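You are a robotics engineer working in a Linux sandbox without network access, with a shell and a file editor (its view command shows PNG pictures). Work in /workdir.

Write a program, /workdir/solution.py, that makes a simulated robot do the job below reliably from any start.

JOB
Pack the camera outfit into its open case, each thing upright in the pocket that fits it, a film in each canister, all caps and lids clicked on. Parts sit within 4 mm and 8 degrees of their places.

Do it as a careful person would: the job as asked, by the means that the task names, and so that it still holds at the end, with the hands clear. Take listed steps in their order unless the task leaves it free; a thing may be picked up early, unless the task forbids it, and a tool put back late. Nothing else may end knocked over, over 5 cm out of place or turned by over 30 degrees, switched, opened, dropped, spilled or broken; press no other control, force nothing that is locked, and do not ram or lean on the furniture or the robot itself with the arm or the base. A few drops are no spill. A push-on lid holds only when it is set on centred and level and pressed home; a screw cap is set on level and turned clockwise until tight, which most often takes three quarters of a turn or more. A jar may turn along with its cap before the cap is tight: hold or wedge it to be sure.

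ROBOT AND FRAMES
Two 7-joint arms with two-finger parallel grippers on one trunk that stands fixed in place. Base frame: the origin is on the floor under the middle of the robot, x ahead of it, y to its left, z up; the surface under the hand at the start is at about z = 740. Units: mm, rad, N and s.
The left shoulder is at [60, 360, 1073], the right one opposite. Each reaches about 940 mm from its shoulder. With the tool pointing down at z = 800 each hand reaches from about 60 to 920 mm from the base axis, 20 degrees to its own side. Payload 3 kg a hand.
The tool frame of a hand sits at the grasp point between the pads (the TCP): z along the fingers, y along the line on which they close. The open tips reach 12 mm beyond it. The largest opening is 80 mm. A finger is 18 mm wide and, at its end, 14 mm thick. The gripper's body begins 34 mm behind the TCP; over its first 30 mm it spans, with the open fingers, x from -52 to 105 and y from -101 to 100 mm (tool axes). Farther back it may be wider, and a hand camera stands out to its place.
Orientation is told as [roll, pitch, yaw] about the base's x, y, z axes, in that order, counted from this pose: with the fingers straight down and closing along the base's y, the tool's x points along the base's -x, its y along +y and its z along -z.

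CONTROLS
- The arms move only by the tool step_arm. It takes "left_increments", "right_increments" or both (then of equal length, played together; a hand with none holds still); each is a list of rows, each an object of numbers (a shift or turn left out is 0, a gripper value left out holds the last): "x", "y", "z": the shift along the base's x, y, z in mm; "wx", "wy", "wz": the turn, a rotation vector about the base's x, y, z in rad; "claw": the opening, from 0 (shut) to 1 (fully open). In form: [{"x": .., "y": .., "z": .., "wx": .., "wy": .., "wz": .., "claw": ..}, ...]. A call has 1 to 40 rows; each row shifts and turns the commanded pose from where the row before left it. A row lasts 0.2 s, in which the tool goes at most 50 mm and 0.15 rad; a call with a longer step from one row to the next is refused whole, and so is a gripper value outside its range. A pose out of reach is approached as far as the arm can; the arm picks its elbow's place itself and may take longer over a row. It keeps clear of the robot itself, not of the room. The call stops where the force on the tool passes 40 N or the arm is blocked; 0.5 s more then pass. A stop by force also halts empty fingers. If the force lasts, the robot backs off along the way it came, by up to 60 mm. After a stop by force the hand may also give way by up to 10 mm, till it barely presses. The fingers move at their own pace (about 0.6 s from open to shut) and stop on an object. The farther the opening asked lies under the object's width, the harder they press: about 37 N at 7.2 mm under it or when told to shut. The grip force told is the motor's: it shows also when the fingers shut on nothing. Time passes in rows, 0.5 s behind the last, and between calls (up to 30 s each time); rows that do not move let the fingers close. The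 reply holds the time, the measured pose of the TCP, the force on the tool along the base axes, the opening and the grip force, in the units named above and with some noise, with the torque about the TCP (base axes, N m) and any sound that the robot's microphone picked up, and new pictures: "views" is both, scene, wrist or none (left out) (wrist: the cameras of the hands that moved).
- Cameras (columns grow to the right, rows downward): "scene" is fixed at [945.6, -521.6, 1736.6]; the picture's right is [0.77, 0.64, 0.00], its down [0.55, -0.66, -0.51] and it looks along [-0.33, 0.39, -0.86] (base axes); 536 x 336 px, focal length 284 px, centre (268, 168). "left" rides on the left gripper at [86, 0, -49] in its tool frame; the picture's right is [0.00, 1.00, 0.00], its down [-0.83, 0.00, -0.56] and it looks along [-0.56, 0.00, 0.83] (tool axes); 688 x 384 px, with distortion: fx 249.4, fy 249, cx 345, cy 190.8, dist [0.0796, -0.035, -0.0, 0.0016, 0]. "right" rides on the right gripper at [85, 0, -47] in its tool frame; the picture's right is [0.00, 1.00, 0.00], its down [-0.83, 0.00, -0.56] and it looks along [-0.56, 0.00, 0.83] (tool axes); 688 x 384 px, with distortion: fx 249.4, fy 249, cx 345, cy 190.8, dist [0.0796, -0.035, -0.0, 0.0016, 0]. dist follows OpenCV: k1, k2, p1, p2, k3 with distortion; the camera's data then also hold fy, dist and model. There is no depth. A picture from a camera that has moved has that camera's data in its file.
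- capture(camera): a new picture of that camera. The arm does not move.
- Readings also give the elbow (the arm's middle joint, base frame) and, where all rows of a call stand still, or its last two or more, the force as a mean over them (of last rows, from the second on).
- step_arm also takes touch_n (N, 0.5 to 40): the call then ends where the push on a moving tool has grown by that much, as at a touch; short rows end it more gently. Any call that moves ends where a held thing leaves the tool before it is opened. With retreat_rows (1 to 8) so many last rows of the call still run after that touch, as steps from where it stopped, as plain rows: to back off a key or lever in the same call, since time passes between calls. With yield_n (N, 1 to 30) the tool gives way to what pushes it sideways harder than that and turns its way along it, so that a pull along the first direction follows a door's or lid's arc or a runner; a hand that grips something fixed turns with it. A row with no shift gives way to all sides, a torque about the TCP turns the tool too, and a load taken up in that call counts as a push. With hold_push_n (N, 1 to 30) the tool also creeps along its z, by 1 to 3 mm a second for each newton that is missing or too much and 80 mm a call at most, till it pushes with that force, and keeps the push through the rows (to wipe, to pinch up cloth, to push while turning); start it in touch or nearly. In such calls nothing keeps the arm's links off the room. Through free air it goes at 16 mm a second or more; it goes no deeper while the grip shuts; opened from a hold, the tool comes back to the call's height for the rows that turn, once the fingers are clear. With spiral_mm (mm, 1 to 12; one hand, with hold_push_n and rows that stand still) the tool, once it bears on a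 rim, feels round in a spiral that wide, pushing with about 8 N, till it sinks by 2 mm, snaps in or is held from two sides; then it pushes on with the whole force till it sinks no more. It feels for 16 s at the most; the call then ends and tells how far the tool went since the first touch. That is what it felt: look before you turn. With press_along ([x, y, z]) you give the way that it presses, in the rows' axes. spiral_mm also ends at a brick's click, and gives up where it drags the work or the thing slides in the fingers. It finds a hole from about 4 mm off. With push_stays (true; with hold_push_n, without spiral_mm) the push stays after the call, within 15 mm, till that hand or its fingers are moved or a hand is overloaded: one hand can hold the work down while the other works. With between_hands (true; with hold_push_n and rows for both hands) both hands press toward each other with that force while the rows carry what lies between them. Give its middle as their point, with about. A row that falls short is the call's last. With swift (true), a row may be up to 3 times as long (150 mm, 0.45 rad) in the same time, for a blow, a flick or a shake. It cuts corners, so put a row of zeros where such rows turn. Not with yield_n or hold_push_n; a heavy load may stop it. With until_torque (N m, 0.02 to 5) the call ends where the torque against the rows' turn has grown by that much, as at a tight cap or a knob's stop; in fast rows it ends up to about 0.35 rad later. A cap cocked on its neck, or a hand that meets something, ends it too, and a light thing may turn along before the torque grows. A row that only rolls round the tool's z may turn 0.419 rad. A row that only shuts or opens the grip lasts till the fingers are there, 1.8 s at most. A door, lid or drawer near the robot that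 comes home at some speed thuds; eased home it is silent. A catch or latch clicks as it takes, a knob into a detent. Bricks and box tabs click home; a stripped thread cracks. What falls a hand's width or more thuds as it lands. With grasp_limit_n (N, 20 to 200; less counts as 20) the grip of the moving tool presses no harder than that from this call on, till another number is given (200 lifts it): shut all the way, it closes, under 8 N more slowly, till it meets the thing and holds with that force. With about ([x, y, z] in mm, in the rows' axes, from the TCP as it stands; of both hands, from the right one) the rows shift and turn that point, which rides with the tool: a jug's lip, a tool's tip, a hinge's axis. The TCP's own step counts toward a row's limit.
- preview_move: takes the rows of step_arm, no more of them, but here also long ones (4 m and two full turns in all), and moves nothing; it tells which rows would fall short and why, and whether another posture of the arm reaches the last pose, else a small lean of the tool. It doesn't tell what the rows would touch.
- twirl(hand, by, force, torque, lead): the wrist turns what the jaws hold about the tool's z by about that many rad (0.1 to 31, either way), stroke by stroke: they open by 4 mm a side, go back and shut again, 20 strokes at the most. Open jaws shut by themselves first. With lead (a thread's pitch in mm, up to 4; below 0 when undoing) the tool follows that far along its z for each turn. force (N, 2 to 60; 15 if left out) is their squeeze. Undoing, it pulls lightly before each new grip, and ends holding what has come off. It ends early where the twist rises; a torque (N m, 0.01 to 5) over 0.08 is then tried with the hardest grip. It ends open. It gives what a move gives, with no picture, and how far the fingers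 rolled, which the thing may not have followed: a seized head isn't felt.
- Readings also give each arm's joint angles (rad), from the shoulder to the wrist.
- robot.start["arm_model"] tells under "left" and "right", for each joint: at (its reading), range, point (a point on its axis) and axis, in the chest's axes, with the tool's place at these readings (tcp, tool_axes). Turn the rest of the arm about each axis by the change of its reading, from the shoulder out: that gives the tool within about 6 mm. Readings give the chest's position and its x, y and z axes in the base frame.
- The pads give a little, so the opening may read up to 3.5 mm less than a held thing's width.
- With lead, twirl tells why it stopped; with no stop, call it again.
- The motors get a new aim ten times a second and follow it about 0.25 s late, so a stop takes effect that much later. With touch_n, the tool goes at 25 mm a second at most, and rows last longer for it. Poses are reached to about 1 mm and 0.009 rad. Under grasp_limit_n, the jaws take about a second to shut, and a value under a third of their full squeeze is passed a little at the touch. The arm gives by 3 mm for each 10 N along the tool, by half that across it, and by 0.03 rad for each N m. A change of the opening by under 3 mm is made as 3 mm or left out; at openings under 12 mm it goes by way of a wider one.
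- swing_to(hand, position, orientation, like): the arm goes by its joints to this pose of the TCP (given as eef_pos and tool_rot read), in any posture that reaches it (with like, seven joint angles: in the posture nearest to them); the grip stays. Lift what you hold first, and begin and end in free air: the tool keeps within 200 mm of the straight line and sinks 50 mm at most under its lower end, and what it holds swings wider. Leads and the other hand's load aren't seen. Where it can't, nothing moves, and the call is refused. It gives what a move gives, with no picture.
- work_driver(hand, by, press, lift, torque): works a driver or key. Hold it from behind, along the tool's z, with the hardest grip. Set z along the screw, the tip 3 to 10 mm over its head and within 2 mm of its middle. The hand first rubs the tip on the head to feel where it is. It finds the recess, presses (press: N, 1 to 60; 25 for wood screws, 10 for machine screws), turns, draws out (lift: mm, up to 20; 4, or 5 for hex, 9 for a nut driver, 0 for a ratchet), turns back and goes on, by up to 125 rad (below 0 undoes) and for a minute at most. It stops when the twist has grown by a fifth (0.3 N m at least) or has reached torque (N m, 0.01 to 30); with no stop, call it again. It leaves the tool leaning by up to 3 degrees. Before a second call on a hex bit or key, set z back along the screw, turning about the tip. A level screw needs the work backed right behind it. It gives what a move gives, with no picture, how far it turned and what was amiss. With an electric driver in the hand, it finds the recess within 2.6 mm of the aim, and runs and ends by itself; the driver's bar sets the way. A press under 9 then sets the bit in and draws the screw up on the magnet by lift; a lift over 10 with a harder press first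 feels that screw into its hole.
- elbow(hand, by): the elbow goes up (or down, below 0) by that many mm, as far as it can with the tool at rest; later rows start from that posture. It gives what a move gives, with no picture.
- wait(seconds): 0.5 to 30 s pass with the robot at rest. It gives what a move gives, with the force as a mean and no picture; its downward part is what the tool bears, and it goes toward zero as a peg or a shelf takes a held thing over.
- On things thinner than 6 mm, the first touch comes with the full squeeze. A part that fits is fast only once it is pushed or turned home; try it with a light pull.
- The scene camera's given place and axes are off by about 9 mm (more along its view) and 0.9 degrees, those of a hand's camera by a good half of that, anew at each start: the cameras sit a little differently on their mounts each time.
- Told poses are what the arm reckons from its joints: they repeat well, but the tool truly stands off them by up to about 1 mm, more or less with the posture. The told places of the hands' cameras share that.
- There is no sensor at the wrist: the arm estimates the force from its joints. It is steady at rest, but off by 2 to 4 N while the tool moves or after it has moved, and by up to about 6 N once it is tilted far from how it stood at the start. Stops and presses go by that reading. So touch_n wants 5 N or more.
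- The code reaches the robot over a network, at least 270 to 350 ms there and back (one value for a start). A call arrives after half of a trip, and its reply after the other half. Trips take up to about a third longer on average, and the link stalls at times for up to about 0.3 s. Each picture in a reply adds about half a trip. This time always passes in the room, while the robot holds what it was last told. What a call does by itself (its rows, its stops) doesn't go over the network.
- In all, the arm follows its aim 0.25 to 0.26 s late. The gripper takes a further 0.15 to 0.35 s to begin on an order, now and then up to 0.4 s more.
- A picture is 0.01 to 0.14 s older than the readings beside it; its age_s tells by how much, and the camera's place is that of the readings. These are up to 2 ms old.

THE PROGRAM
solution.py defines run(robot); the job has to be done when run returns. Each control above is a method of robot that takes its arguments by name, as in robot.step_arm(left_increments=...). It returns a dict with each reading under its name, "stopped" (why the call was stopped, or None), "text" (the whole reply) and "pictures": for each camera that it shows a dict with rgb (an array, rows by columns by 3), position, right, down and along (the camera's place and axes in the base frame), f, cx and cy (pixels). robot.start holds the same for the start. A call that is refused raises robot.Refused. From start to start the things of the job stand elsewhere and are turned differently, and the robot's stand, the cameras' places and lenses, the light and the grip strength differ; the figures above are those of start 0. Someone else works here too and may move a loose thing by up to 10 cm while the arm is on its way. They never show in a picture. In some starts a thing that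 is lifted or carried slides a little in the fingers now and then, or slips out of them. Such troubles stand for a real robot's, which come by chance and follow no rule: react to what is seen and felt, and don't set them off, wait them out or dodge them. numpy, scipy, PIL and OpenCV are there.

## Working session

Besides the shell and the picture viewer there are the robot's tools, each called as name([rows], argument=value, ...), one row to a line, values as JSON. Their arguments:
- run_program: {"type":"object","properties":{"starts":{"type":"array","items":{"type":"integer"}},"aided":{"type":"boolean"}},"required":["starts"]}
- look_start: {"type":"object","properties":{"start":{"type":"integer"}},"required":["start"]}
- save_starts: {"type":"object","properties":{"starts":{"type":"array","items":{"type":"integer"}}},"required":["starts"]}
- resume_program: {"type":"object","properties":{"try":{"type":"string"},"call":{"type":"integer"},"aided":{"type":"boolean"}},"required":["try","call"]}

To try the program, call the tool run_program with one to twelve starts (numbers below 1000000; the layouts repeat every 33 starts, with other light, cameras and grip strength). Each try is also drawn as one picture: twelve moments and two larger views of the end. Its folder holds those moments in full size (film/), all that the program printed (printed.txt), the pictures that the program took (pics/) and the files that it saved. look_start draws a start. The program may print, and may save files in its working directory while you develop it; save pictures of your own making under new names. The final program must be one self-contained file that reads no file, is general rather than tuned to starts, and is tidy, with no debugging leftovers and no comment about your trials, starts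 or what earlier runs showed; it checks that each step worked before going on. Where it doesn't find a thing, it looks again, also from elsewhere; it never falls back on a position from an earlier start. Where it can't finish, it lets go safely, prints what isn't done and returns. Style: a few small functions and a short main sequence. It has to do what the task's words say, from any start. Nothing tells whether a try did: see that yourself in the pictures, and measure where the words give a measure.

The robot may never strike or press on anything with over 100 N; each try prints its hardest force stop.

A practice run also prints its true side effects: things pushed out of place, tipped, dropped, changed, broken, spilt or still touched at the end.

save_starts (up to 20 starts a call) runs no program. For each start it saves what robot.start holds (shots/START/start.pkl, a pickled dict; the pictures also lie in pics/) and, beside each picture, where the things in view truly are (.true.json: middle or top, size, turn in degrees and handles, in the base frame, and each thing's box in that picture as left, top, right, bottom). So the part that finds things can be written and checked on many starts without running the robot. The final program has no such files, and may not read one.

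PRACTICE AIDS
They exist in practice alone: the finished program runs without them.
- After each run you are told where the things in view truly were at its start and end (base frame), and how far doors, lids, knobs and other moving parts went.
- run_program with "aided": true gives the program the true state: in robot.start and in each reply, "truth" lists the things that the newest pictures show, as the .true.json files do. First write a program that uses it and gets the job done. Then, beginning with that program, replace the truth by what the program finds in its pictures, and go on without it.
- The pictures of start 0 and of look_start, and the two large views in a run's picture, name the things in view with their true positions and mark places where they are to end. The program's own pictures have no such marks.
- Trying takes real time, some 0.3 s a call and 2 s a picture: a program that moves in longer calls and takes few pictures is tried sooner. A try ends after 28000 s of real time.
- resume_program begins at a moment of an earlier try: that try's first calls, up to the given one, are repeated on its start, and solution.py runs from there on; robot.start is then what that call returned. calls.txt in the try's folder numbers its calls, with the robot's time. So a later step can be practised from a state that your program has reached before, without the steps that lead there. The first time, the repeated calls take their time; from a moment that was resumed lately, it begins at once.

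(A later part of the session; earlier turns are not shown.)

View /workdir/view/a.png

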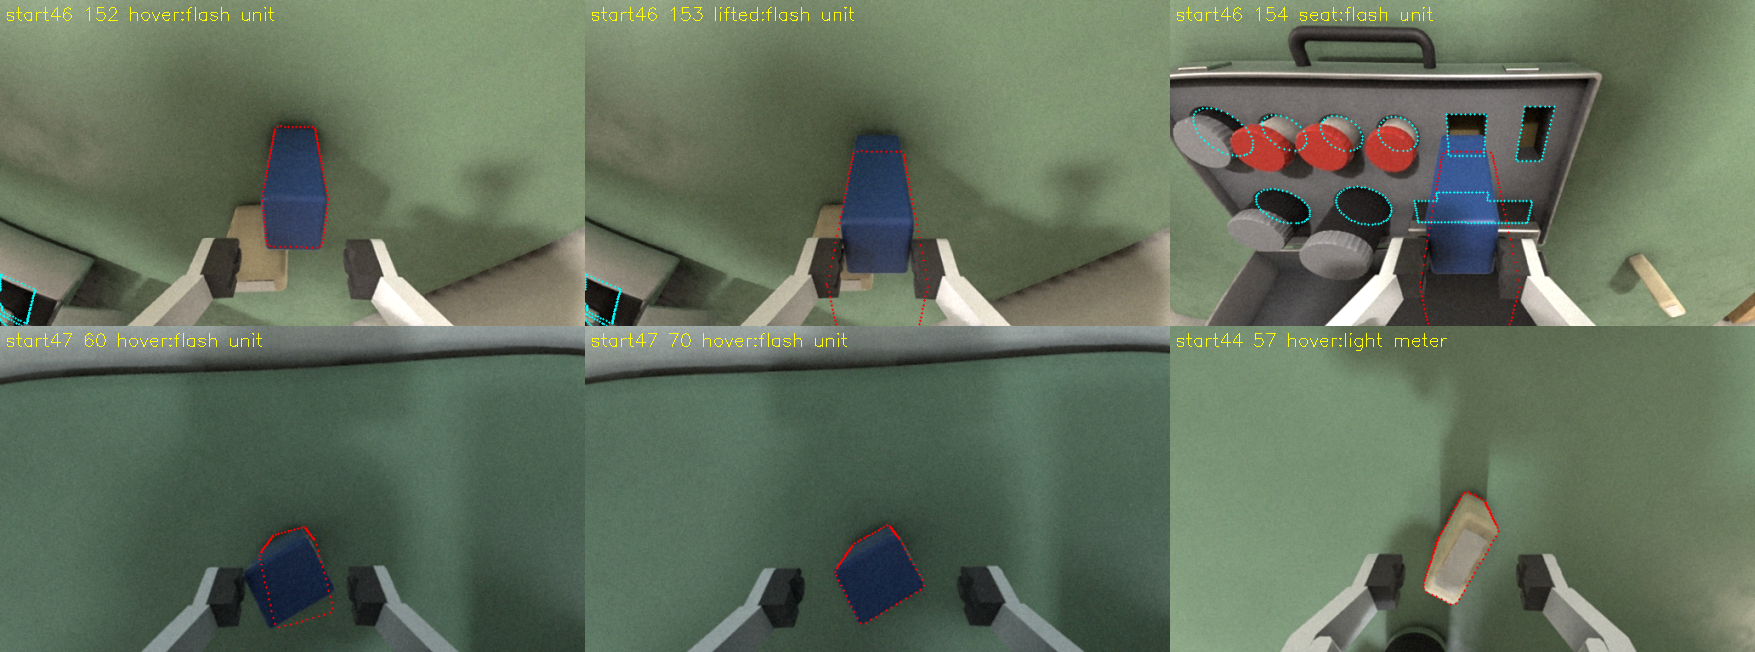

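```bash
cd /workdir && ls && wc -l src/*.py && cat build.sh dev.sh && cat src/a_shapes.py src/b_vision.py
```

```text
ba.py
build.sh
cases.pkl
cases.py
collect.py
dev.sh
dev_collect.py
dev_head.py
dev_run.py
dev_x.py
exlib.py
exp1.py
geo.py
hs.py
kin.py
mont.py
o1.txt
o2.txt
ov.py
pics
reach.py
rect.py
runs
sheet.py
shots
sol.py
solution.py
src
src_v1
start0
survey.py
t1.py
t2.py
tb.py
tc.py
td.py
tj.out
tj.py
tl.py
to.py
tp.py
tq.py
tr.py
ts.py
tv.py
view
x_a.npy
  197 src/a_shapes.py
  158 src/b_vision.py
  103 src/c_find.py
   92 src/d_plan.py
   63 src/e_grips.py
  129 src/f_arm.py
   94 src/g_world.py
  110 src/h_handle.py
  192 src/i_job.py
 1138 total
cat src/[a-z]_*.py > sol.py
sh build.sh; cat sol.py dev_head.py dev_run.py > solution.py
"""Packs the camera outfit into its open case.

The hand cameras are calibrated on the case's pockets and the table is surveyed for the known shapes.
Then one thing after the other is measured from close by, carried along a clear path and seated by touch.
Lengths are in mm and angles in rad. A pose is [x, y, z, roll, pitch, yaw] in the base frame.
"""
import itertools
from collections import Counter, namedtuple
from dataclasses import dataclass

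import cv2
import numpy as np
from scipy import ndimage
from scipy.optimize import least_squares
from scipy.sparse.csgraph import dijkstra
from scipy.spatial.transform import Rotation

# ---------------------------------------------------------------- geometry

Block = namedtuple("Block", "centre half radius axes")


def pose_of(x=0.0, y=0.0, z=0.0, pitch=0.0, yaw=0.0):
    return np.array([x, y, z, 0.0, pitch, yaw])


def axes_of(pose):
    return Rotation.from_euler("xyz", pose[..., 3:]).as_matrix()


def to_base(pose, points):
    return points @ axes_of(pose).T + pose[:3]


def compose(outer, inner):
    """The pose that inner, given in the frame of outer, has; its yaw runs on beyond half a turn."""
    turn = Rotation.from_matrix(axes_of(outer) @ axes_of(inner)).as_euler("xyz")
    yaw = outer[5] + inner[5]
    return np.r_[to_base(outer, inner[:3]), turn[:2], yaw + wrap(turn[2] - yaw)]


def inverse(pose):
    turn = Rotation.from_matrix(axes_of(pose).T).as_euler("xyz")
    return np.r_[-pose[:3] @ axes_of(pose), turn[:2], wrap(turn[2] + pose[5]) - pose[5]]


def unit(vectors):
    return vectors / (np.linalg.norm(vectors, axis=-1, keepdims=True) + 1e-12)


def wrap(angle):
    return (angle + np.pi) % (2 * np.pi) - np.pi


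def box(xs, ys, zs, radius=0.0):
    """A block between the given bounds; radius rounds its upright edges."""
    bounds = np.array([xs, ys, zs], float)
    return Block(bounds.mean(1), np.ptp(bounds, axis=1) / 2, radius, np.eye(3))


def drum(diameter, low, high):
    r = diameter / 2
    return box((-r, r), (-r, r), (low, high), r)


def circle(radius, height):
    angles = np.arange(36) * np.pi / 18
    return np.c_[radius * np.cos(angles), radius * np.sin(angles), np.full(36, height)]


def placed(blocks, pose):
    return [Block(to_base(pose, b.centre), b.half, b.radius, axes_of(pose) @ b.axes) for b in blocks]


def distance(points, blocks):
    """Signed distance from each point to the nearest block."""
    nearest = np.full(points.shape[:-1], np.inf)
    for b in blocks:
        x, y, z = np.moveaxis(np.abs((points - b.centre) @ b.axes) - b.half + [b.radius, b.radius, 0], -1, 0)
        side = np.hypot(x.clip(0), y.clip(0)) + np.maximum(x, y).clip(None, 0) - b.radius
        nearest = np.minimum(nearest, np.hypot(side.clip(0), z.clip(0)) + np.maximum(side, z).clip(None, 0))
    return nearest


def corners(block):
    angles = np.arange(32) * np.pi / 16 + np.pi / 32
    ring = np.c_[np.cos(angles), np.sin(angles)]
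    ring = np.unique(np.sign(ring) * (block.half[:2] - block.radius) + ring * block.radius, axis=0)
    points = [(x, y, z) for x, y in ring for z in (-block.half[2], block.half[2])]
    return np.array(points) @ block.axes.T + block.centre


def beads(block, size):
    """Rows of [x, y, z, radius]: small balls that stand for the block in tests of clearance."""
    r = min(size, block.half.min())
    grid = np.array(list(itertools.product(*[np.linspace(r - h, h - r, int(np.ceil((h - r) / (0.8 * r))) + 1) for h in block.half])))
    core = block.half[:2] - max(block.radius, r)
    out = grid[:, :2] - grid[:, :2].clip(-core, core)
    grid[:, :2] -= out - unit(out) * np.linalg.norm(out, axis=1, keepdims=True).clip(0, max(block.radius - r, 0))
    return np.c_[grid @ block.axes.T + block.centre, np.full(len(grid), r)]


# ---------------------------------------------------------------- the outfit and its case

TABLE, FOAM, FLOOR = 740.0, 40.0, 12.0  # the foam's top and the pockets' floors are told from the table


@dataclass(eq=False)
class Kind:
    name: str
    size: tuple
    look: list  # blocks whose hull is what shows against the mat
    grips: tuple  # how far above its foot the fingers may end
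    extras: tuple = ()  # blocks that jut out of it


def bevelled(x, y, low, high, bevel):
    cut = 0.6 * bevel
    return [box((-x, x), (-y, y), (low + cut, high - cut), bevel), box((cut - x, x - cut), (cut - y, y - cut), (low, high), bevel - cut)]


def lens(name, width, height, grips):
    return Kind(name, (width, width, height), [drum(width - 0.6, 8, height - 8.5), drum(width - 8.5, 8, height)], grips)


def cap(name, width):
    return Kind(name, (width, width, 12), [drum(width - 0.5, 0.6, 11.5)], (1.5,))


CAMERA = Kind("camera", (128, 34, 68), bevelled(63.5, 16.5, 2.4, 69, 3.8), (43, 50),
              (box((-15, 39), (-29, 0), (4, 58)), box((-8, 32), (-16, 16), (60, 86)), box((-58, 58), (-9, 9), (60, 77))))
METER = Kind("light meter", (22, 52, 72), bevelled(11, 26, 0, 72, 4), (45, 52))
FLASH = Kind("flash unit", (32, 40, 82), bevelled(15.8, 19.6, 0.5, 81.2, 3.2), (54, 62))
CANISTER = Kind("canister", (33, 33, 53), [drum(33, 1, 53)], (34,))
FILM = Kind("film", (24, 24, 42), [drum(23.5, 2.5, 41.5), drum(11, 3, 46.5)], (33,))
LID = Kind("canister lid", (39, 39, 10), [drum(38, 0.5, 9.5)], (1.5,))
LENSES = [lens("short lens", 45, 44, (30,)), lens("medium lens", 52, 60, (35,)), lens("long lens", 58, 88, (56, 64))]
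CAPS = [cap("small lens cap", 45), cap("medium lens cap", 52), cap("large lens cap", 58)]

# Pockets as (thing, x, y, yaw) in the frame of the case, whose lid stands open on its +x side.
POCKETS = [(CANISTER, -48, -82, 0), (CANISTER, -48, -32, 0), (CANISTER, -48, 18, 0),
           (LENSES[0], -48, -136, 0), (LENSES[1], 44, -125, 0), (LENSES[2], 44, -36, 0),
           (CAMERA, 50, 88, -np.pi / 2), (FLASH, -48, 80, np.pi / 2), (METER, -48, 140, np.pi / 2)]
CAMERA_POCKET = [(-65, -18), (-16, -18), (-16, -30), (40, -30), (40, -18), (65, -18), (65, 18), (-65, 18)]
CHAMFER = 2.2

LID_POSE = pose_of(103, 0, 53, pitch=0.169)
CASE_BULK = [box((-98, 100), (-174, 174), (0, 52)), box((-127, -98), (-50, 50), (15, 45)),
             *placed([box((0, 64), (-174, 174), (0, 197))], LID_POSE)]
CASE_PARTS = [box((-98, 100), (-174, 174), (0, FOAM - 5)), CASE_BULK[1],
              *[box(xs, (-174, 174), (0, 52)) for xs in ((-100, -94), (94, 104))],
              *[box((-98, 100), ys, (0, 52)) for ys in ((-175, -170), (170, 175))],
              *placed([box((52, 64), (-174, 174), (0, 197)), box((0, 64), (-174, 174), (192, 197)),
                       box((0, 64), (-174, 174), (0, 5)), box((0, 64), (-175, -170), (0, 197)),
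                       box((0, 64), (170, 175), (0, 197))], LID_POSE)]


def is_round(kind):
    return kind.size[0] == kind.size[1]


def parts(kind):
    x, y, height = kind.size
    return [box((-x / 2, x / 2), (-y / 2, y / 2), (0, height), x / 2 * is_round(kind)), *kind.extras]


def pocket_rim(kind, x, y, yaw):
    """The corners of a pocket's mouth, anticlockwise; a round one's lie at the foot of its chamfer."""
    a, b = np.array(kind.size[:2]) / 2 + 1
    rim = CAMERA_POCKET if kind is CAMERA else [(-a, -b), (a, -b), (a, b), (-a, b)]
    return to_base(pose_of(x, y, FOAM, yaw=yaw), circle(a, -CHAMFER) if is_round(kind) else np.c_[rim, np.zeros(len(rim))])


@dataclass(eq=False)
class Thing:
    kind: Kind
    pose: np.ndarray  # of the middle of its foot

    def blocks(self):
        return placed(parts(self.kind), self.pose)


def blocks_of(things):
    return [block for thing in things for block in thing.blocks()]


def seats():
    """Where each thing ends, in the frame of the case and in the order of packing. A film is let go inside its canister."""
    for kind, x, y, yaw in POCKETS:
        stack = [(kind, 0)]
        if kind is CANISTER:
            stack += [(FILM, 24), (LID, 47)]
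        if kind in LENSES:
            stack += [(CAPS[LENSES.index(kind)], kind.size[2] - 8)]
        yield from (Thing(part, pose_of(x, y, FLOOR + z, yaw=yaw)) for part, z in stack)


# ---------------------------------------------------------------- pictures


def fingers(opening):
    """Both fingers in the frame of the hand's pose, whose z points back to the wrist and whose -x to the camera."""
    steps = [(9, 0, 14, -12, 7), (10, 5, 20, 7, 17), (11, 11, 27, 17, 36)]
    return [box((-x, x), (side * (opening / 2 + near), side * (opening / 2 + far)), (low, high))
            for side in (-1, 1) for x, near, far, low, high in steps]


class View:
    """A picture and its camera. The mount, a shift and a turn, corrects the camera's told place."""

    def __init__(self, picture, mount, tool=None, opening=0.0):
        self.told = np.array(picture["position"], float), np.array([picture[k] for k in ("right", "down", "along")]).T
        self.mount, self.tool, self.opening = mount, tool, opening
        self.lens = np.array([[picture["f"], 0, picture["cx"] - 0.5], [0, picture.get("fy", picture["f"]), picture["cy"] - 0.5], [0, 0, 1]])
        self.dist = np.array(picture.get("dist", np.zeros(5)), float)
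        self.rgb = cv2.GaussianBlur(picture["rgb"].astype(np.float32), (0, 0), 0.7)
        red, green, self.blue = cv2.split(self.rgb)
        self.green = green - np.maximum(red, self.blue)
        share = self.green / (green + 15)
        self.solid = np.clip(1.6 - 2.4 * share / max(np.percentile(share, 92), 0.12), 0, 1)  # 0 on the green mat
        self.free = np.ones(self.green.shape, np.float32)

    def frame(self):
        origin, axes = self.told
        return origin + axes @ self.mount[:3], axes @ Rotation.from_rotvec(self.mount[3:] / 100).as_matrix()

    def flat(self, points):
        """Undistorted picture coordinates; what is far out of view is kept from folding back into it."""
        origin, axes = self.frame()
        local = (points - origin) @ axes
        return local[..., :2] / np.maximum(local[..., 2:], np.linalg.norm(local[..., :2], axis=-1, keepdims=True) / 1.7)

    def project(self, points):
        x, y = np.moveaxis(self.flat(points), -1, 0)
        k1, k2, p1, p2, k3 = self.dist
        r2 = x * x + y * y
        gain = 1 + r2 * (k1 + r2 * (k2 + r2 * k3)) + 2 * p1 * y + 2 * p2 * x
        return np.stack([x * gain + p2 * r2, y * gain + p1 * r2], -1) * self.lens.diagonal()[:2] + self.lens[:2, 2]

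    def mask(self, blocks):
        """Marks the pixels in which neither these blocks nor the fingers show."""
        origin, axes = self.frame()
        height, width = self.green.shape
        pixels = np.mgrid[:width:2, :height:2].T.reshape(-1, 1, 2) + 0.5
        rays = np.c_[cv2.undistortPoints(pixels, self.lens, self.dist)[:, 0], np.ones(len(pixels))] @ axes.T
        hit = np.zeros(len(rays), bool)
        for b in blocks + placed(fingers(self.opening), self.tool):
            start, way = (origin - b.centre) @ b.axes, rays @ b.axes + 1e-9
            middle, span = -start / way, (b.half + 2) / np.abs(way)
            hit |= (middle - span).max(1).clip(0) < (middle + span).min(1)
        self.free = cv2.resize(np.float32(~hit).reshape(height // 2, -1), (width, height))
        self.free[:4] = self.free[-4:] = self.free[:, :4] = self.free[:, -4:] = 0
        return self


def sample(image, pixels, order=1):
    return ndimage.map_coordinates(image, [pixels[..., 1], pixels[..., 0]], order=order, prefilter=False)


def along(loop, spacing):
    """Probes round a closed line: pairs of a point and one a little farther on."""
    steps = np.roll(loop, -1, 0) - loop
    ends = np.cumsum(np.linalg.norm(steps, axis=1))
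    marks = np.arange(spacing / 2, ends[-1], spacing)
    side = np.searchsorted(ends, marks)
    ways = unit(steps[side])
    points = loop[side] + steps[side] - ways * (ends[side] - marks)[:, None]
    return np.stack([points, points + ways / 2])


def across(view, probes):
    """The probes' pixels and the outward normals there."""
    pixels, ahead = view.project(probes)
    return pixels, unit(ahead - pixels)[..., ::-1] * [-1, 1]


def silhouette(view, kind, pose, spacing=3.0):
    """Probes, in the thing's own frame, on its outline as this view sees it."""
    points = np.vstack([corners(b) for b in kind.look])
    hull = cv2.convexHull(np.float32(view.flat(to_base(pose, points))), clockwise=True, returnPoints=False)
    return along(points[hull[:, 0]], spacing)


def find_edges(view, image, probes, radius):
    """Where the image rises most steeply across each probe: which were found, their pixels and their normals."""
    pixels, normals = across(view, probes)
    steps = np.arange(-radius - 0.5, radius + 0.6, 0.25)
    line = pixels[:, None] + normals[:, None] * steps[:, None]
    slope = ndimage.gaussian_filter1d(sample(image, line), 2, order=1) * 4
    peak = slope[:, 1:-1].argmax(1) + 1
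    before, best, after = (slope[np.arange(len(peak)), peak + k] for k in (-1, 0, 1))
    shift = steps[peak] + (before - after) / np.minimum(before - 2 * best + after, -1e-6) / 8
    seen = sample(view.free, line).min(1) > 0.99
    found = seen & (best > 1.0) & (best >= np.maximum(before, after))
    return seen, found, pixels + normals * np.where(found, shift, 0)[:, None], normals


def fit_edges(pose, free, outlines, radii, mounts=(), doubt=30.0):
    """Moves the free parts of a pose, and any mounts, till the outlines lie on the pictures' edges.

    outlines(pose) yields (view, image, probes). Returns the pose and how many of the visible probes agree, of how many.
    """
    pose, n = pose.copy(), len(free)
    first = np.r_[pose[free], np.zeros(6 * len(mounts))]
    scale = np.r_[np.array([1, 1, 0.1, 0.02, 0.02, 0.02])[free] * doubt, np.tile([10, 10, 10, 1, 1, 1], len(mounts))]

    def misses(values):
        pose[free] = values[:n]
        for mount, part in zip(mounts, values[n:].reshape(-1, 6)):
            mount[:] = part
        gaps = [((view.project(to_base(pose, points)) - edges) * normals).sum(1) for view, points, edges, normals in matches]
        return np.concatenate(gaps + [(values - first) / scale])

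    values = np.r_[pose[free], np.ravel(mounts)]
    for radius in radii:
        matches, visible = [], 0
        for view, image, probes in outlines(pose):
            seen, found, edges, normals = find_edges(view, image, to_base(pose, probes), radius)
            matches.append((view, probes[0, found], edges[found], normals[found]))
            visible += seen.sum()
        values = least_squares(misses, values, loss="cauchy", f_scale=radius / 5, x_scale=scale, max_nfev=8).x
        gaps = misses(values)[:-len(values)]
    return pose, (np.abs(gaps) < 1.0).sum(), visible


# ---------------------------------------------------------------- finding the case


def spot_case(views, pockets):
    """The rough pose of the case: where the pattern of its pockets shows best in a picture laid flat."""
    template = np.ones((89, 165), np.float32)
    for pocket in pockets:
        cv2.fillPoly(template, [np.int32((pocket_rim(*pocket)[:, 1::-1] + [164, 88]) / 2 + 0.5)], 0)
    grid = np.moveaxis(np.mgrid[350:1000:2, -560:560:2, :1], 0, -1)[:, :, 0] + [0, 0, TABLE + FOAM]
    found = []
    for view, yaw in itertools.product(views, np.arange(-0.2, 0.21, 0.05)):
        turned = cv2.warpAffine(template, cv2.getRotationMatrix2D((82, 44), np.degrees(yaw), 1), (165, 89), borderValue=1)
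        scores = cv2.matchTemplate(sample(view.blue, view.project(grid)), turned, cv2.TM_CCOEFF_NORMED)
        _, score, _, (column, row) = cv2.minMaxLoc(scores)
        found.append((score, pose_of(*grid[row + 44, column + 82, :2], TABLE, yaw=yaw)))
    return max(found, key=lambda f: f[0])


def pocket_outlines(views, pockets):
    """For fit_edges: the mouths of these pockets, without the part of a round one that hides its chamfer."""
    def outlines(pose):
        for view, pocket in itertools.product(views, pockets):
            probes = along(pocket_rim(*pocket), 4.0)
            point, ahead = to_base(pose, probes)
            sight = view.frame()[0] - point
            steep = (sight * np.cross(unit(ahead - point), [0, 0, 1])).sum(1) < 0.7 * sight[:, 2]
            yield view, view.blue, probes[:, steep | (not is_round(pocket[0]))]
    return outlines
```

```bash
cd /workdir && cat src/c_find.py src/d_plan.py src/e_grips.py
```

```text
# ---------------------------------------------------------------- finding the loose things


def nearest_views(views, point, count):
    clear = [v for v in views if sample(v.free, v.project(point[None]))[0] > 0.5]
    return sorted(clear, key=lambda v: np.linalg.norm(v.frame()[0] - point))[:count]


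def contrast(views, kind, pose, shifts=np.zeros((1, 3))):
    """For each shift of the pose: how well the outline parts something from the mat, from -1 to 1."""
    total, weight = 0.0, 10.0
    for view in views:
        probes = to_base(pose, silhouette(view, kind, pose, 6.0))
        pixels, normals = view.project(probes[0] + shifts[:, None]), across(view, probes)[1]
        inside, outside = pixels - 3 * normals, pixels + 2 * normals
        free = sample(view.free, outside, 0)
        total += (free * (sample(view.solid, inside) - sample(view.solid, outside))).sum(1)
        weight += free.sum(1)
    return total / weight


def measure(views, thing, radii):
    """The thing with its outline fitted to the views, and the share of the outline that agrees."""
    def outlines(pose):
        return [(view, view.green, silhouette(view, thing.kind, pose)) for view in views]
    pose, agree, visible = fit_edges(thing.pose, [0, 1] if is_round(thing.kind) else [0, 1, 5], outlines, radii)
    return Thing(thing.kind, pose), agree / (visible + 10)


def top_outlines(views, kind):
    """For fit_edges: a packed canister's white part above the foam, or the blue glass that lies 3 mm deep in a lens."""
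    def outlines(pose):
        for view in views:
            if kind is CANISTER:
                probes = silhouette(view, kind, pose, 1.5)
                yield view, -view.blue, probes[:, probes[0, :, 2] > FOAM - FLOOR + 3]
            else:
                probes = along(circle(kind.size[0] / 2 - 6, kind.size[2]), 2.0)
                far = (to_base(pose, probes[0]) - pose[:3])[:, :2] @ (pose[:3] - view.frame()[0])[:2] > 0
                yield view, view.rgb[..., 0] - view.blue, probes - np.outer(far, [0, 0, 3])
    return outlines


def vanished(views, thing):
    """Whether the mat shows where the thing should be."""
    core = to_base(thing.pose, beads(parts(thing.kind)[0], 8)[:, :3])
    near = [view for view in nearest_views(views, core.mean(0), 4) if np.linalg.norm(view.frame()[0] - core.mean(0)) < 520]
    return bool(near) and np.mean([sample(view.solid, view.project(core)) for view in near]) < 0.55


def facing(views, thing):
    """Turns the camera the right way round: it has a black knob on one side of its middle and the bright prism on the other."""
    spots = to_base(thing.pose, np.array([(x, y, 75) for x in (-25, 25) for y in (-4, 0, 4)]))
    knob, prism = sum(np.log(sample(v.blue, v.project(spots)) + 10) for v in views).reshape(2, -1).sum(1)
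    return Thing(thing.kind, thing.pose + pose_of(yaw=np.pi * (thing.kind is CAMERA and knob > prism)))


def footprints(views, table):
    """Where something stands on the mat: the grid, the marked cells, and the mat's outline."""
    grid = np.moveaxis(np.mgrid[180:1150:3, -780:780:3, :1], 0, -1)[:, :, 0] + [0, 0, table + 6]
    solid, seen = 0.0, 0.0
    for view in views:
        pixels = view.project(grid)
        free = sample(view.free, pixels, 0) / np.linalg.norm(grid - view.frame()[0], axis=2) ** 2
        solid, seen = solid + free * sample(view.solid, pixels), seen + free
    labels, _ = ndimage.label(ndimage.binary_opening(solid < 0.3 * seen, iterations=3))
    mat = cv2.convexHull(np.argwhere(labels == np.bincount(labels[labels > 0]).argmax())[:, ::-1].astype(np.int32))
    on_mat = ndimage.binary_erosion(cv2.fillConvexPoly(np.zeros(seen.shape), mat, 1), iterations=3)
    return grid - [0, 0, 6], on_mat & (solid > 0.65 * seen), on_mat


def guesses(views, kinds, grid, marked):
    """Yields (score, thing): the best places for each kind on each footprint."""
    depth = ndimage.distance_transform_edt(marked) * 3
    labels, count = ndimage.label(depth > 6)
    for label, kind in itertools.product(range(1, count + 1), kinds):
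        spots = grid[(labels == label) & (depth > 0.3 * min(kind.size[:2]))]
        for _ in range(3):
            if not len(spots):
                break
            middle = spots.mean(0)
            near = nearest_views(views, middle + [0, 0, 6], 6)
            yaws = [0.0] if is_round(kind) else np.arange(0, np.pi, 0.12 if kind is CAMERA else 0.26)
            scores = np.array([contrast(near, kind, pose_of(*middle, yaw=yaw), spots - middle) for yaw in yaws]).reshape(len(yaws), -1)
            turn, spot = np.unravel_index(scores.argmax(), scores.shape)
            if scores.max() < 0.25:
                break
            thing, share = measure(near, Thing(kind, pose_of(*spots[spot], yaw=yaws[turn])), [4, 4, 4])
            yield share, facing(near, thing)
            spots = spots[distance(spots, thing.blocks()) > 8]


def pick_out(found, wanted, known):
    """The best guesses that do not overlap each other or a known thing, as many of each kind as are wanted."""
    wanted, things = list(wanted), []
    for _, thing in sorted(found, key=lambda f: -f[0]):
        core = to_base(thing.pose, beads(parts(thing.kind)[0], 8)[:, :3])
        if thing.kind in wanted and distance(core, blocks_of(things + known)).min() > 2:
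            wanted.remove(thing.kind)
            things.append(thing)
    return things


# ---------------------------------------------------------------- reach, clearance and paths

SIDES = {"left": 1, "right": -1}
HAND = np.vstack([beads(block, size) for block, size in [
    (box((-21, 21), (-102, 102), (35, 49)), 7), (box((-28, 28), (-103, 103), (44, 102)), 18),  # palm
    (box((-10, 10), (40, 98), (104, 127)), 10), (box((-38, 38), (-92, -30), (112, 160)), 24),  # cable and its socket
    (box((29, 53), (-17, 17), (47, 84)), 7), (box((-115, -73), (-21, 21), (46, 88)), 21),  # block and camera
    (box((-80, -30), (-9, 9), (70, 98)), 9), (drum(92, 100, 290), 46)]])  # stalk and last link


def hand_beads(side, opening, held=()):
    """The left hand is the mirror image of the right one."""
    return np.vstack([HAND * [1, -SIDES[side], 1, 1]] + [beads(b, 4.5) for b in fingers(opening)] + [beads(b, 8) for b in held])


def posture(side, poses):
    """With the elbow up: whether the arm reaches each pose, its last joint's angle, and beads for wrist and forearm."""
    shoulder, axes = np.array([60, 360 * SIDES[side], 1073]), axes_of(poses)
    back, ahead = axes[..., 2], axes[..., 0]
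    centre = poses[:, :3] + 207 * back
    inward = unit(shoulder - centre - back * ((shoulder - centre) * back).sum(1, keepdims=True))
    wrist = centre + 88 * inward
    span, home = np.linalg.norm(shoulder - wrist, axis=1), unit(shoulder - wrist)
    lateral = unit(np.cross(home, [0, 0, 1]))
    bend = np.arccos(np.clip((span ** 2 + 47620) / (785.6 * span), -1, 1))[:, None] + 0.21
    forearm = home * np.cos(bend) + np.cross(lateral, home) * np.sin(bend)
    flex = np.arctan2((forearm * inward).sum(1), (forearm * back).sum(1))
    heading = np.arctan2(-home[:, 1], -home[:, 0]) - poses[:, 5]
    twist = np.arctan2((np.cross(inward, ahead) * back).sum(1), -(inward * ahead).sum(1))
    twist = -SIDES[side] * (heading + wrap(twist - heading))
    reached = (span < 717.5) & (span > 280) & (flex > -0.35) & (twist > -3.5) & (twist < 2.2 - np.abs(poses[:, 4]))
    bulge = unit(np.cross(back, inward)) * SIDES[side]
    links = [np.c_[wrist + f * forearm + b * bulge, np.full(len(poses), r)]
             for f, b, r in ((0, 0, 68), (0, 70, 72), (70, 75, 55), (140, 70, 55), (210, 0, 72), (280, 0, 72))]
    return reached, twist, np.stack(links, 1)


def clearance(side, poses, hand, blocks):
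    """The least gap between the arm and the blocks at each pose; -inf where it is out of reach."""
    reached, _, links = posture(side, poses)
    gaps = np.full(len(poses), -np.inf)
    if reached.any():
        poses, links = poses[reached], links[reached]
        points = np.concatenate([hand[:, :3] @ axes_of(poses).transpose(0, 2, 1) + poses[:, None, :3], links[..., :3]], 1)
        radii = np.r_[hand[:, 3], links[0, :, 3]]
        low, high = (points - radii[:, None]).min((0, 1)), (points + radii[:, None]).max((0, 1))
        near = [b for b in blocks if (np.abs(b.centre - (low + high) / 2) < np.abs(b.axes) @ b.half + (high - low) / 2 + 20).all()]
        gaps[reached] = (distance(points, near) - radii).min(1).clip(None, 20)
    return gaps


def length(shift):
    """How far the hand's parts move in such a change of pose."""
    return np.linalg.norm(shift[..., :3], axis=-1) + 110 * np.linalg.norm(shift[..., 3:], axis=-1)


def route(side, start, goal, hand, blocks):
    """Waypoints of a short, low and clear path from start to goal, or None."""
    ends = [start, goal] + [p + pose_of(x, 0, z) for p in (start, goal) for x in (0, -50) for z in (20, 45, 75, 115, 170, 250)]
    ends += [pose_of(480, 250 * SIDES[side], TABLE + 290, yaw=p[5]) for p in (start, goal)]
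    ys = np.arange(min(start[1], goal[1]) - 140, max(start[1], goal[1]) + 180, 90)
    vias = [np.r_[x, y, z, p[3:]] for p in (start, goal) for x in range(420, 830, 100) for y in ys for z in TABLE + np.array([130, 190, 290])]
    nodes = np.array(ends + vias)
    least = np.minimum(clearance(side, nodes[:2], hand, blocks), 2) - 1

    def clear(poses):
        margin = (least + 0.2 * length(poses[:, None] - nodes[:2])).min(1).clip(None, 14)
        return clearance(side, poses, hand, blocks) > margin

    keep = np.r_[True, True, clear(nodes[2:])]
    count, nodes = keep[:len(ends)].sum(), nodes[keep]
    height = (nodes[:, 2] + nodes[:, 2, None]) / 2 - TABLE
    cost = length(nodes - nodes[:, None]) * (1 + height / 400) + 30
    cost[count:, count:] = 0
    passed = set()
    for _ in range(1500):
        before = dijkstra(cost, indices=1, return_predecessors=True)[1]
        if before[0] < 0:
            return None
        path = [0]
        while path[-1] != 1:
            path.append(before[path[-1]])
        for a, b in set(zip(path, path[1:])) - passed:
            if clear(np.linspace(nodes[a], nodes[b], int(length(nodes[a] - nodes[b]) / 10) + 3)[1:-1]).all():
                passed.add((a, b))
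            else:
                cost[a, b] = cost[b, a] = 0
        if passed.issuperset(zip(path, path[1:])):
            return nodes[path[1:]]
    return None


# ---------------------------------------------------------------- choosing grips

Grip = namedtuple("Grip", "side hold width")  # hold: the hand's pose in the frame of the thing
Stance = namedtuple("Stance", "gap pose opening")  # pose: the thing's, turned as the hand takes or leaves it
UPRIGHT, SLANTING = (0, 0.15, -0.15, 0.3, -0.3), (0.45, 0.6, 0.7, 0.8)
UP = pose_of(z=40)  # the straight way onto a thing or a seat
ROOMY, TIGHT = 6.0, 2.0


def faces(kind, tilt):
    """Where the jaws may shut on it, as (x, y, turn, width). The camera is held over its mount or, slanting, beside its prism."""
    x, y, _ = kind.size
    if kind is CAMERA:
        return [(-28, 0, np.pi, y)] if tilt > 0.4 else [(8, -6, turn, 46) for turn in (0, np.pi)]
    return [(0, 0, 0, y)] + [(0, 0, np.pi / 2, x)] * (not is_round(kind))


def grips(kind, tilts):
    """The ways to hold such a thing. A slanting hand grips deeper, and at its longest reach a little short."""
    for tilt, tips, side in itertools.product(tilts, kind.grips, SIDES):
        height = max(tips - 12 * (tilt > 0.4), 1.5) + 12 * np.cos(tilt) + 9 * abs(np.sin(tilt))
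        short = 6 * (tilt > 0.75 and tips > 2)
        for x, y, turn, width in faces(kind, tilt):
            yield Grip(side, pose_of(x + short * np.cos(turn), y + short * np.sin(turn), height, tilt, turn), width)


def stance(grip, thing, blocks, spares=(9,), skews=(0.0,)):
    """The roomiest way of having this grip on the thing, or None. Jaws that come askew turn the thing as they shut."""
    period = 0.2 if is_round(thing.kind) else 2 * np.pi if thing.kind is CAMERA else np.pi
    turns = list(itertools.product(period * np.arange(-int(13 / period), 13 / period), skews))
    poses = np.array([thing.pose + pose_of(yaw=turn + skew) for turn, skew in turns])
    hands = np.c_[axes_of(poses) @ grip.hold[:3] + poses[:, :3], poses[:, 3:] + grip.hold[3:]]
    bother = np.abs(posture(grip.side, hands)[1] + 0.5) / 4 + 4 * np.abs(turns)[:, 1]
    best = None
    for opening in np.minimum(np.add(spares, grip.width), 80):
        gaps = np.full(len(poses), ROOMY)
        for share in (0, 1, 0.5):
            left = gaps > TIGHT
            gaps[left] = np.minimum(gaps[left], clearance(grip.side, hands[left] + share * UP, hand_beads(grip.side, opening), blocks))
        choice = np.where(gaps > TIGHT, gaps - bother, -np.inf).argmax()
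        if gaps[choice] > (best.gap + 1 if best else TIGHT):
            best = Stance(gaps[choice], poses[choice], opening)
    return best


def takes(thing, blocks):
    """Yields each (grip, stance) with which the thing can be picked up, however it then hangs."""
    loosely = [(16, 9)] if is_round(thing.kind) else [(16, 9, 32), (0, 0.25, -0.25, 0.5, -0.5)]
    for grip in grips(thing.kind, UPRIGHT + SLANTING):
        if take := stance(grip, thing, blocks + thing.blocks(), *loosely):
            yield grip, take


def merit(grip, take, put=None):
    """Prefers room round the hand, an upright hand and the nearer arm."""
    return take.gap + (put or take).gap - 12 * abs(grip.hold[4]) + SIDES[grip.side] * take.pose[1] / 300 - grip.width / 50


def can_carry(thing, grip, take, put, blocks):
    hand = hand_beads(grip.side, grip.width, placed(parts(thing.kind), inverse(grip.hold)))
    return route(grip.side, compose(take.pose, grip.hold) + UP, compose(put.pose, grip.hold) + UP, hand, blocks) is not None
```

```bash
cd /workdir && cat src/f_arm.py src/g_world.py
```

```text
# ---------------------------------------------------------------- the arms


class Setback(Exception):
    """A step that did not work; the job goes on from a fresh look."""


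class Arm:
    def __init__(self, robot, side):
        self.robot, self.side, self.mount = robot, side, np.zeros(6)
        self.kind, self.hold, self.gripped = None, None, 0.0  # what it holds, the hand's pose in that thing's frame, the width
        self.aim, self.moves, self.clicked = pose_of(), 0, False
        self.note(robot.start)
        self.clear = self.pose  # the last pose in free air, to which it retreats

    @property
    def held(self):
        return placed(parts(self.kind), inverse(self.hold)) if self.kind else []

    def beads(self):
        return hand_beads(self.side, self.width, self.held)

    def note(self, reply, disturbed=False):
        """Takes in a reply. The commanded pose is reckoned as a mean of the readings since it was last disturbed."""
        self.reply, self.width = reply, reply[f"{self.side}_width"]
        self.pose = np.r_[reply[f"{self.side}_eef_pos"], reply[f"{self.side}_tool_rot"]]
        self.pose[5] = self.aim[5] + wrap(self.pose[5] - self.aim[5])
        self.moves = 1 if disturbed or reply["stopped"] or length(self.pose - self.aim) > 5 else self.moves + 1
        self.aim = self.aim + (self.pose - self.aim) / self.moves
        self.clicked |= "snap" in reply.get("text", "")

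    def rows(self, goal, count):
        poses, self.aim = np.linspace(self.aim, goal, count + 1), np.array(goal)
        turns = Rotation.from_matrix(axes_of(poses[1:]) @ axes_of(poses[:-1]).transpose(0, 2, 1)).as_rotvec()
        return [dict(zip(("x", "y", "z", "wx", "wy", "wz"), row)) for row in np.c_[np.diff(poses[:, :3], axis=0), turns].tolist()]

    def step(self, rows, **options):
        self.note(self.robot.step_arm(**{f"{self.side}_increments": rows}, **options), "hold_push_n" in options)
        if self.kind and ("left the tool" in self.reply["text"] or self.width < self.gripped - 6):
            name, self.kind, self.clear = self.kind.name, None, self.pose
            raise Setback(f"the {name} slipped out of the fingers")

    def move(self, goal, pace=None, **options):
        """Goes straight to the pose, by pace mm a row; tells whether it got there."""
        shift = goal - self.aim
        pace = pace or (20 if self.kind else 45)
        count = int(max(np.linalg.norm(shift[:3]) / pace, np.linalg.norm(shift[3:]) / (0.08 if self.kind else 0.14))) + 1
        for part in np.linspace(self.aim, goal, (count + 39) // 40 + 1)[1:]:
            self.step(self.rows(part, min(count, 40)), **options)
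            if self.reply["stopped"]:
                return False
        return length(self.pose - goal) < 8

    def lower(self, height):
        """Goes straight down to that height or to a touch; tells whether it got there."""
        return self.move(self.aim + pose_of(z=height - self.aim[2]), pace=4, touch_n=7)

    def settle(self, goal):
        """Works off the small error that friction leaves in the hand's place and turn."""
        for _ in range(4):
            error = (goal - self.pose) * [1, 1, 0, 0.6, 0.6, 0.6]
            if length(error) > 0.65:
                self.move(self.aim + error - pose_of(z=0.5))

    def press(self, force, spiral=0):
        """Pushes down, feeling round in a spiral of that width if any."""
        self.step([{}] * 12, hold_push_n=force, press_along=[0, 0, -1], **({"spiral_mm": spiral} if spiral else {}))

    def retreat(self):
        if not any(length(self.pose - self.clear) < 6 or self.move(self.clear, pace=10) for _ in range(3)):
            self.clear = self.pose
            raise Setback(f"the {self.side} hand did not come clear")

    def raise_elbow(self):
        """Paths are planned with the elbow up, from where it strays over time."""
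        shoulder = [60, 360 * SIDES[self.side], 1073]
        lateral = unit(np.cross(to_base(self.pose, np.array([0, 0, 207])) - shoulder, [0, 0, 1]))
        if abs(np.subtract(self.reply[f"{self.side}_elbow"], shoulder) @ lateral) > 70:
            self.note(self.robot.elbow(hand=self.side, by=200))

    def reach(self, pose):
        """Goes straight to a pose in free air."""
        if not self.move(pose):
            raise Setback(f"the {self.side} hand did not get to {pose[:3].round()}")
        self.clear = pose

    def travel(self, goal, blocks):
        path = route(self.side, self.aim, goal, self.beads(), blocks)
        if path is None:
            raise Setback(f"the {self.side} hand has no way to {goal[:3].round()}")
        for pose in path:
            if length(pose - self.aim) > 120:
                self.raise_elbow()
            self.reach(pose)

    def jaws(self, opening):
        self.step([{"claw": opening / 80}])

    def nearby(self, pose, heights, hand, blocks):
        """The first roomy pose, if any, at these heights above the given one or a little nearer to the robot."""
        poses = np.array([pose + pose_of(x, 0, z) for z in heights for x in (0, -45)])
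        return poses[clearance(self.side, poses, hand, blocks) > 8][:1]

    def spread(self, opening, blocks):
        """Sets the jaws, having first moved to where nothing lies between or beside them."""
        half = max(self.width, opening) / 2 + 14
        for pose in self.nearby(self.aim, (0, 15, 30, 60), hand_beads(self.side, opening, [box((-9, 9), (-half, half), (-12, 7))]), blocks):
            if length(pose - self.aim) > 1:
                self.travel(pose, blocks)
        self.jaws(opening)

    def look(self):
        return View(self.robot.capture(camera=self.side)["pictures"][self.side], self.mount, self.pose, self.width)

    def tour(self, poses, blocks):
        """Pictures from those of the poses that are in reach and clear."""
        views = []
        for pose in poses:
            if clearance(self.side, pose[None], self.beads(), blocks) > 8:
                self.travel(pose, blocks)
                views.append(self.look())
        return views

    def park(self, blocks):
        rest = pose_of(490, 590 * SIDES[self.side], TABLE + 290)
        if length(self.pose - rest) > 10:
            self.travel(rest, blocks)


# ---------------------------------------------------------------- what is where

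GROUND = box((100, 1200), (-800, 800), (TABLE - 45, TABLE - 5))
UNSEEN = box((150, 1200), (-800, 800), (TABLE, TABLE + 100))  # the room that things not yet found may take up
SURVEY = [(470, 150, 0.2, 0), (470, 450, 0.2, 0), (690, 480, 0.3, 0), (690, 230, 0.3, 0), (750, 480, 0.3, -1.6),
          (900, 500, 0.6, -3.0), (900, 220, 0.6, -3.3), (860, 30, 0.6, -3.5), (560, 350, 0.3, -3.1)]  # x, y, pitch, yaw; left hand


class World:
    def __init__(self, robot):
        self.robot, self.arms = robot, {side: Arm(robot, side) for side in SIDES}
        self.case, self.home, self.mat = None, None, np.zeros((0, 3))
        self.loose, self.packed, self.todo = [], [], list(seats())

    def missing(self):
        return list((Counter(seat.kind for seat in self.todo) - Counter(thing.kind for thing in self.loose)).elements())

    def fixed(self, shift=0.0):
        return [GROUND] + placed(CASE_PARTS + blocks_of(self.packed), self.case + shift)

    def blocks(self, without=None):
        return self.fixed() + blocks_of(thing for thing in self.loose if thing is not without)

    def use(self, side):
        """This side's arm, with the other one out of its way."""
        for arm in self.arms.values():
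            if arm.side != side:
                arm.park(self.blocks())
        return self.arms[side]


def find_case(world):
    """The rough pose of the case, from the first pictures or else from other places."""
    arms = world.arms.values()
    score, world.case = spot_case([View(world.robot.start["pictures"][a.side], a.mount) for a in arms], POCKETS)
    for arm, y in itertools.product(arms, (200, 400)):
        if score < 0.45:
            score, world.case = spot_case(arm.tour([pose_of(560, y * SIDES[arm.side], TABLE + 330)], [UNSEEN]), POCKETS)
    if score < 0.45:
        raise Setback("the case was not found")


def calibrate(world, side):
    """Finds the hand camera's true mount and the case's exact pose from pictures of the pockets."""
    arm, s = world.use(side), SIDES[side]
    stands = [(-20, 0, 220, 0, 0), (-30, 50, 145, 0.45, 0), (-30, -50, 145, 0.45, 0), (-60, 0, 160, -0.3, 0),
              (-30, 0, 160, 0, s), (-30, 0, 160, 0, -1.1 * s), (-30, 0, 160, 0.3, -2 * s)]
    views = [view.mask([]) for view in arm.tour([world.case + pose_of(*stand) for stand in stands], world.fixed() + [UNSEEN])]
    rough = spot_case(views[:1], POCKETS)[1]
    world.case, agree, visible = fit_edges(rough, [0, 1, 2, 5], pocket_outlines(views, POCKETS), [14, 12, 9, 7, 5, 4, 3, 2], [arm.mount])
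    if agree < 0.6 * visible:
        raise Setback(f"the {side} camera could not be calibrated")
    return views


def track_case(world, views, hidden=()):
    """Measures the case anew by its empty pockets."""
    empty = [p for p in POCKETS if any(seat.kind is p[0] and tuple(seat.pose[:2]) == p[1:3] for seat in world.todo)]
    views = [view.mask(placed(CASE_PARTS[2:6] + blocks_of(world.packed), world.case) + placed(hidden, view.tool)) for view in views]
    for radii, doubt in (([7, 5, 3, 2], 5.0), ([30, 22, 15, 10, 7, 5, 3, 2], 30.0)):
        case, agree, visible = fit_edges(world.case, [0, 1, 2, 5], pocket_outlines(views, empty), radii, doubt=doubt)
        say("track", (case - world.case).round(3), agree, visible)  # DEV
        if agree >= 0.5 * visible:
            world.case = case
            return
    raise Setback("the case is not where it was")


def survey(world, side):
    poses = [pose_of(x, y * SIDES[side], TABLE + 285, pitch, yaw * SIDES[side]) for x, y, pitch, yaw in SURVEY]
    return world.use(side).tour(poses, world.fixed() + [UNSEEN])


def take_stock(world, views, least):
    """Forgets the things that have left their places and looks for all that are missing."""
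    views = [view.mask(placed(CASE_BULK + blocks_of(world.packed), world.case)) for view in views]
    world.loose = [thing for thing in world.loose if not vanished(views, thing)]
    grid, marked, on_mat = footprints(views, TABLE)
    marked &= distance(grid + [0, 0, 6], blocks_of(world.loose)) > 5
    world.mat = max(world.mat, grid[::8, ::8][ndimage.binary_erosion(on_mat, iterations=25)[::8, ::8]], key=len)
    found = [(score, thing) for score, thing in guesses(views, set(world.missing()), grid, marked) if score > least]
    world.loose += pick_out(found, world.missing(), world.loose)
    say("stock", [(t.kind.name, t.pose[:2].round().tolist()) for t in world.loose], "missing", [k.name for k in world.missing()])  # DEV


def search(world):
    """Looks for missing things, first with the hand that worked last."""
    views = []
    for side, least in zip(sorted(SIDES, key=lambda side: -world.arms[side].reply["time_s"]), (0.55, 0.3)):
        if world.missing():
            views += survey(world, side)
            take_stock(world, views, least)
```

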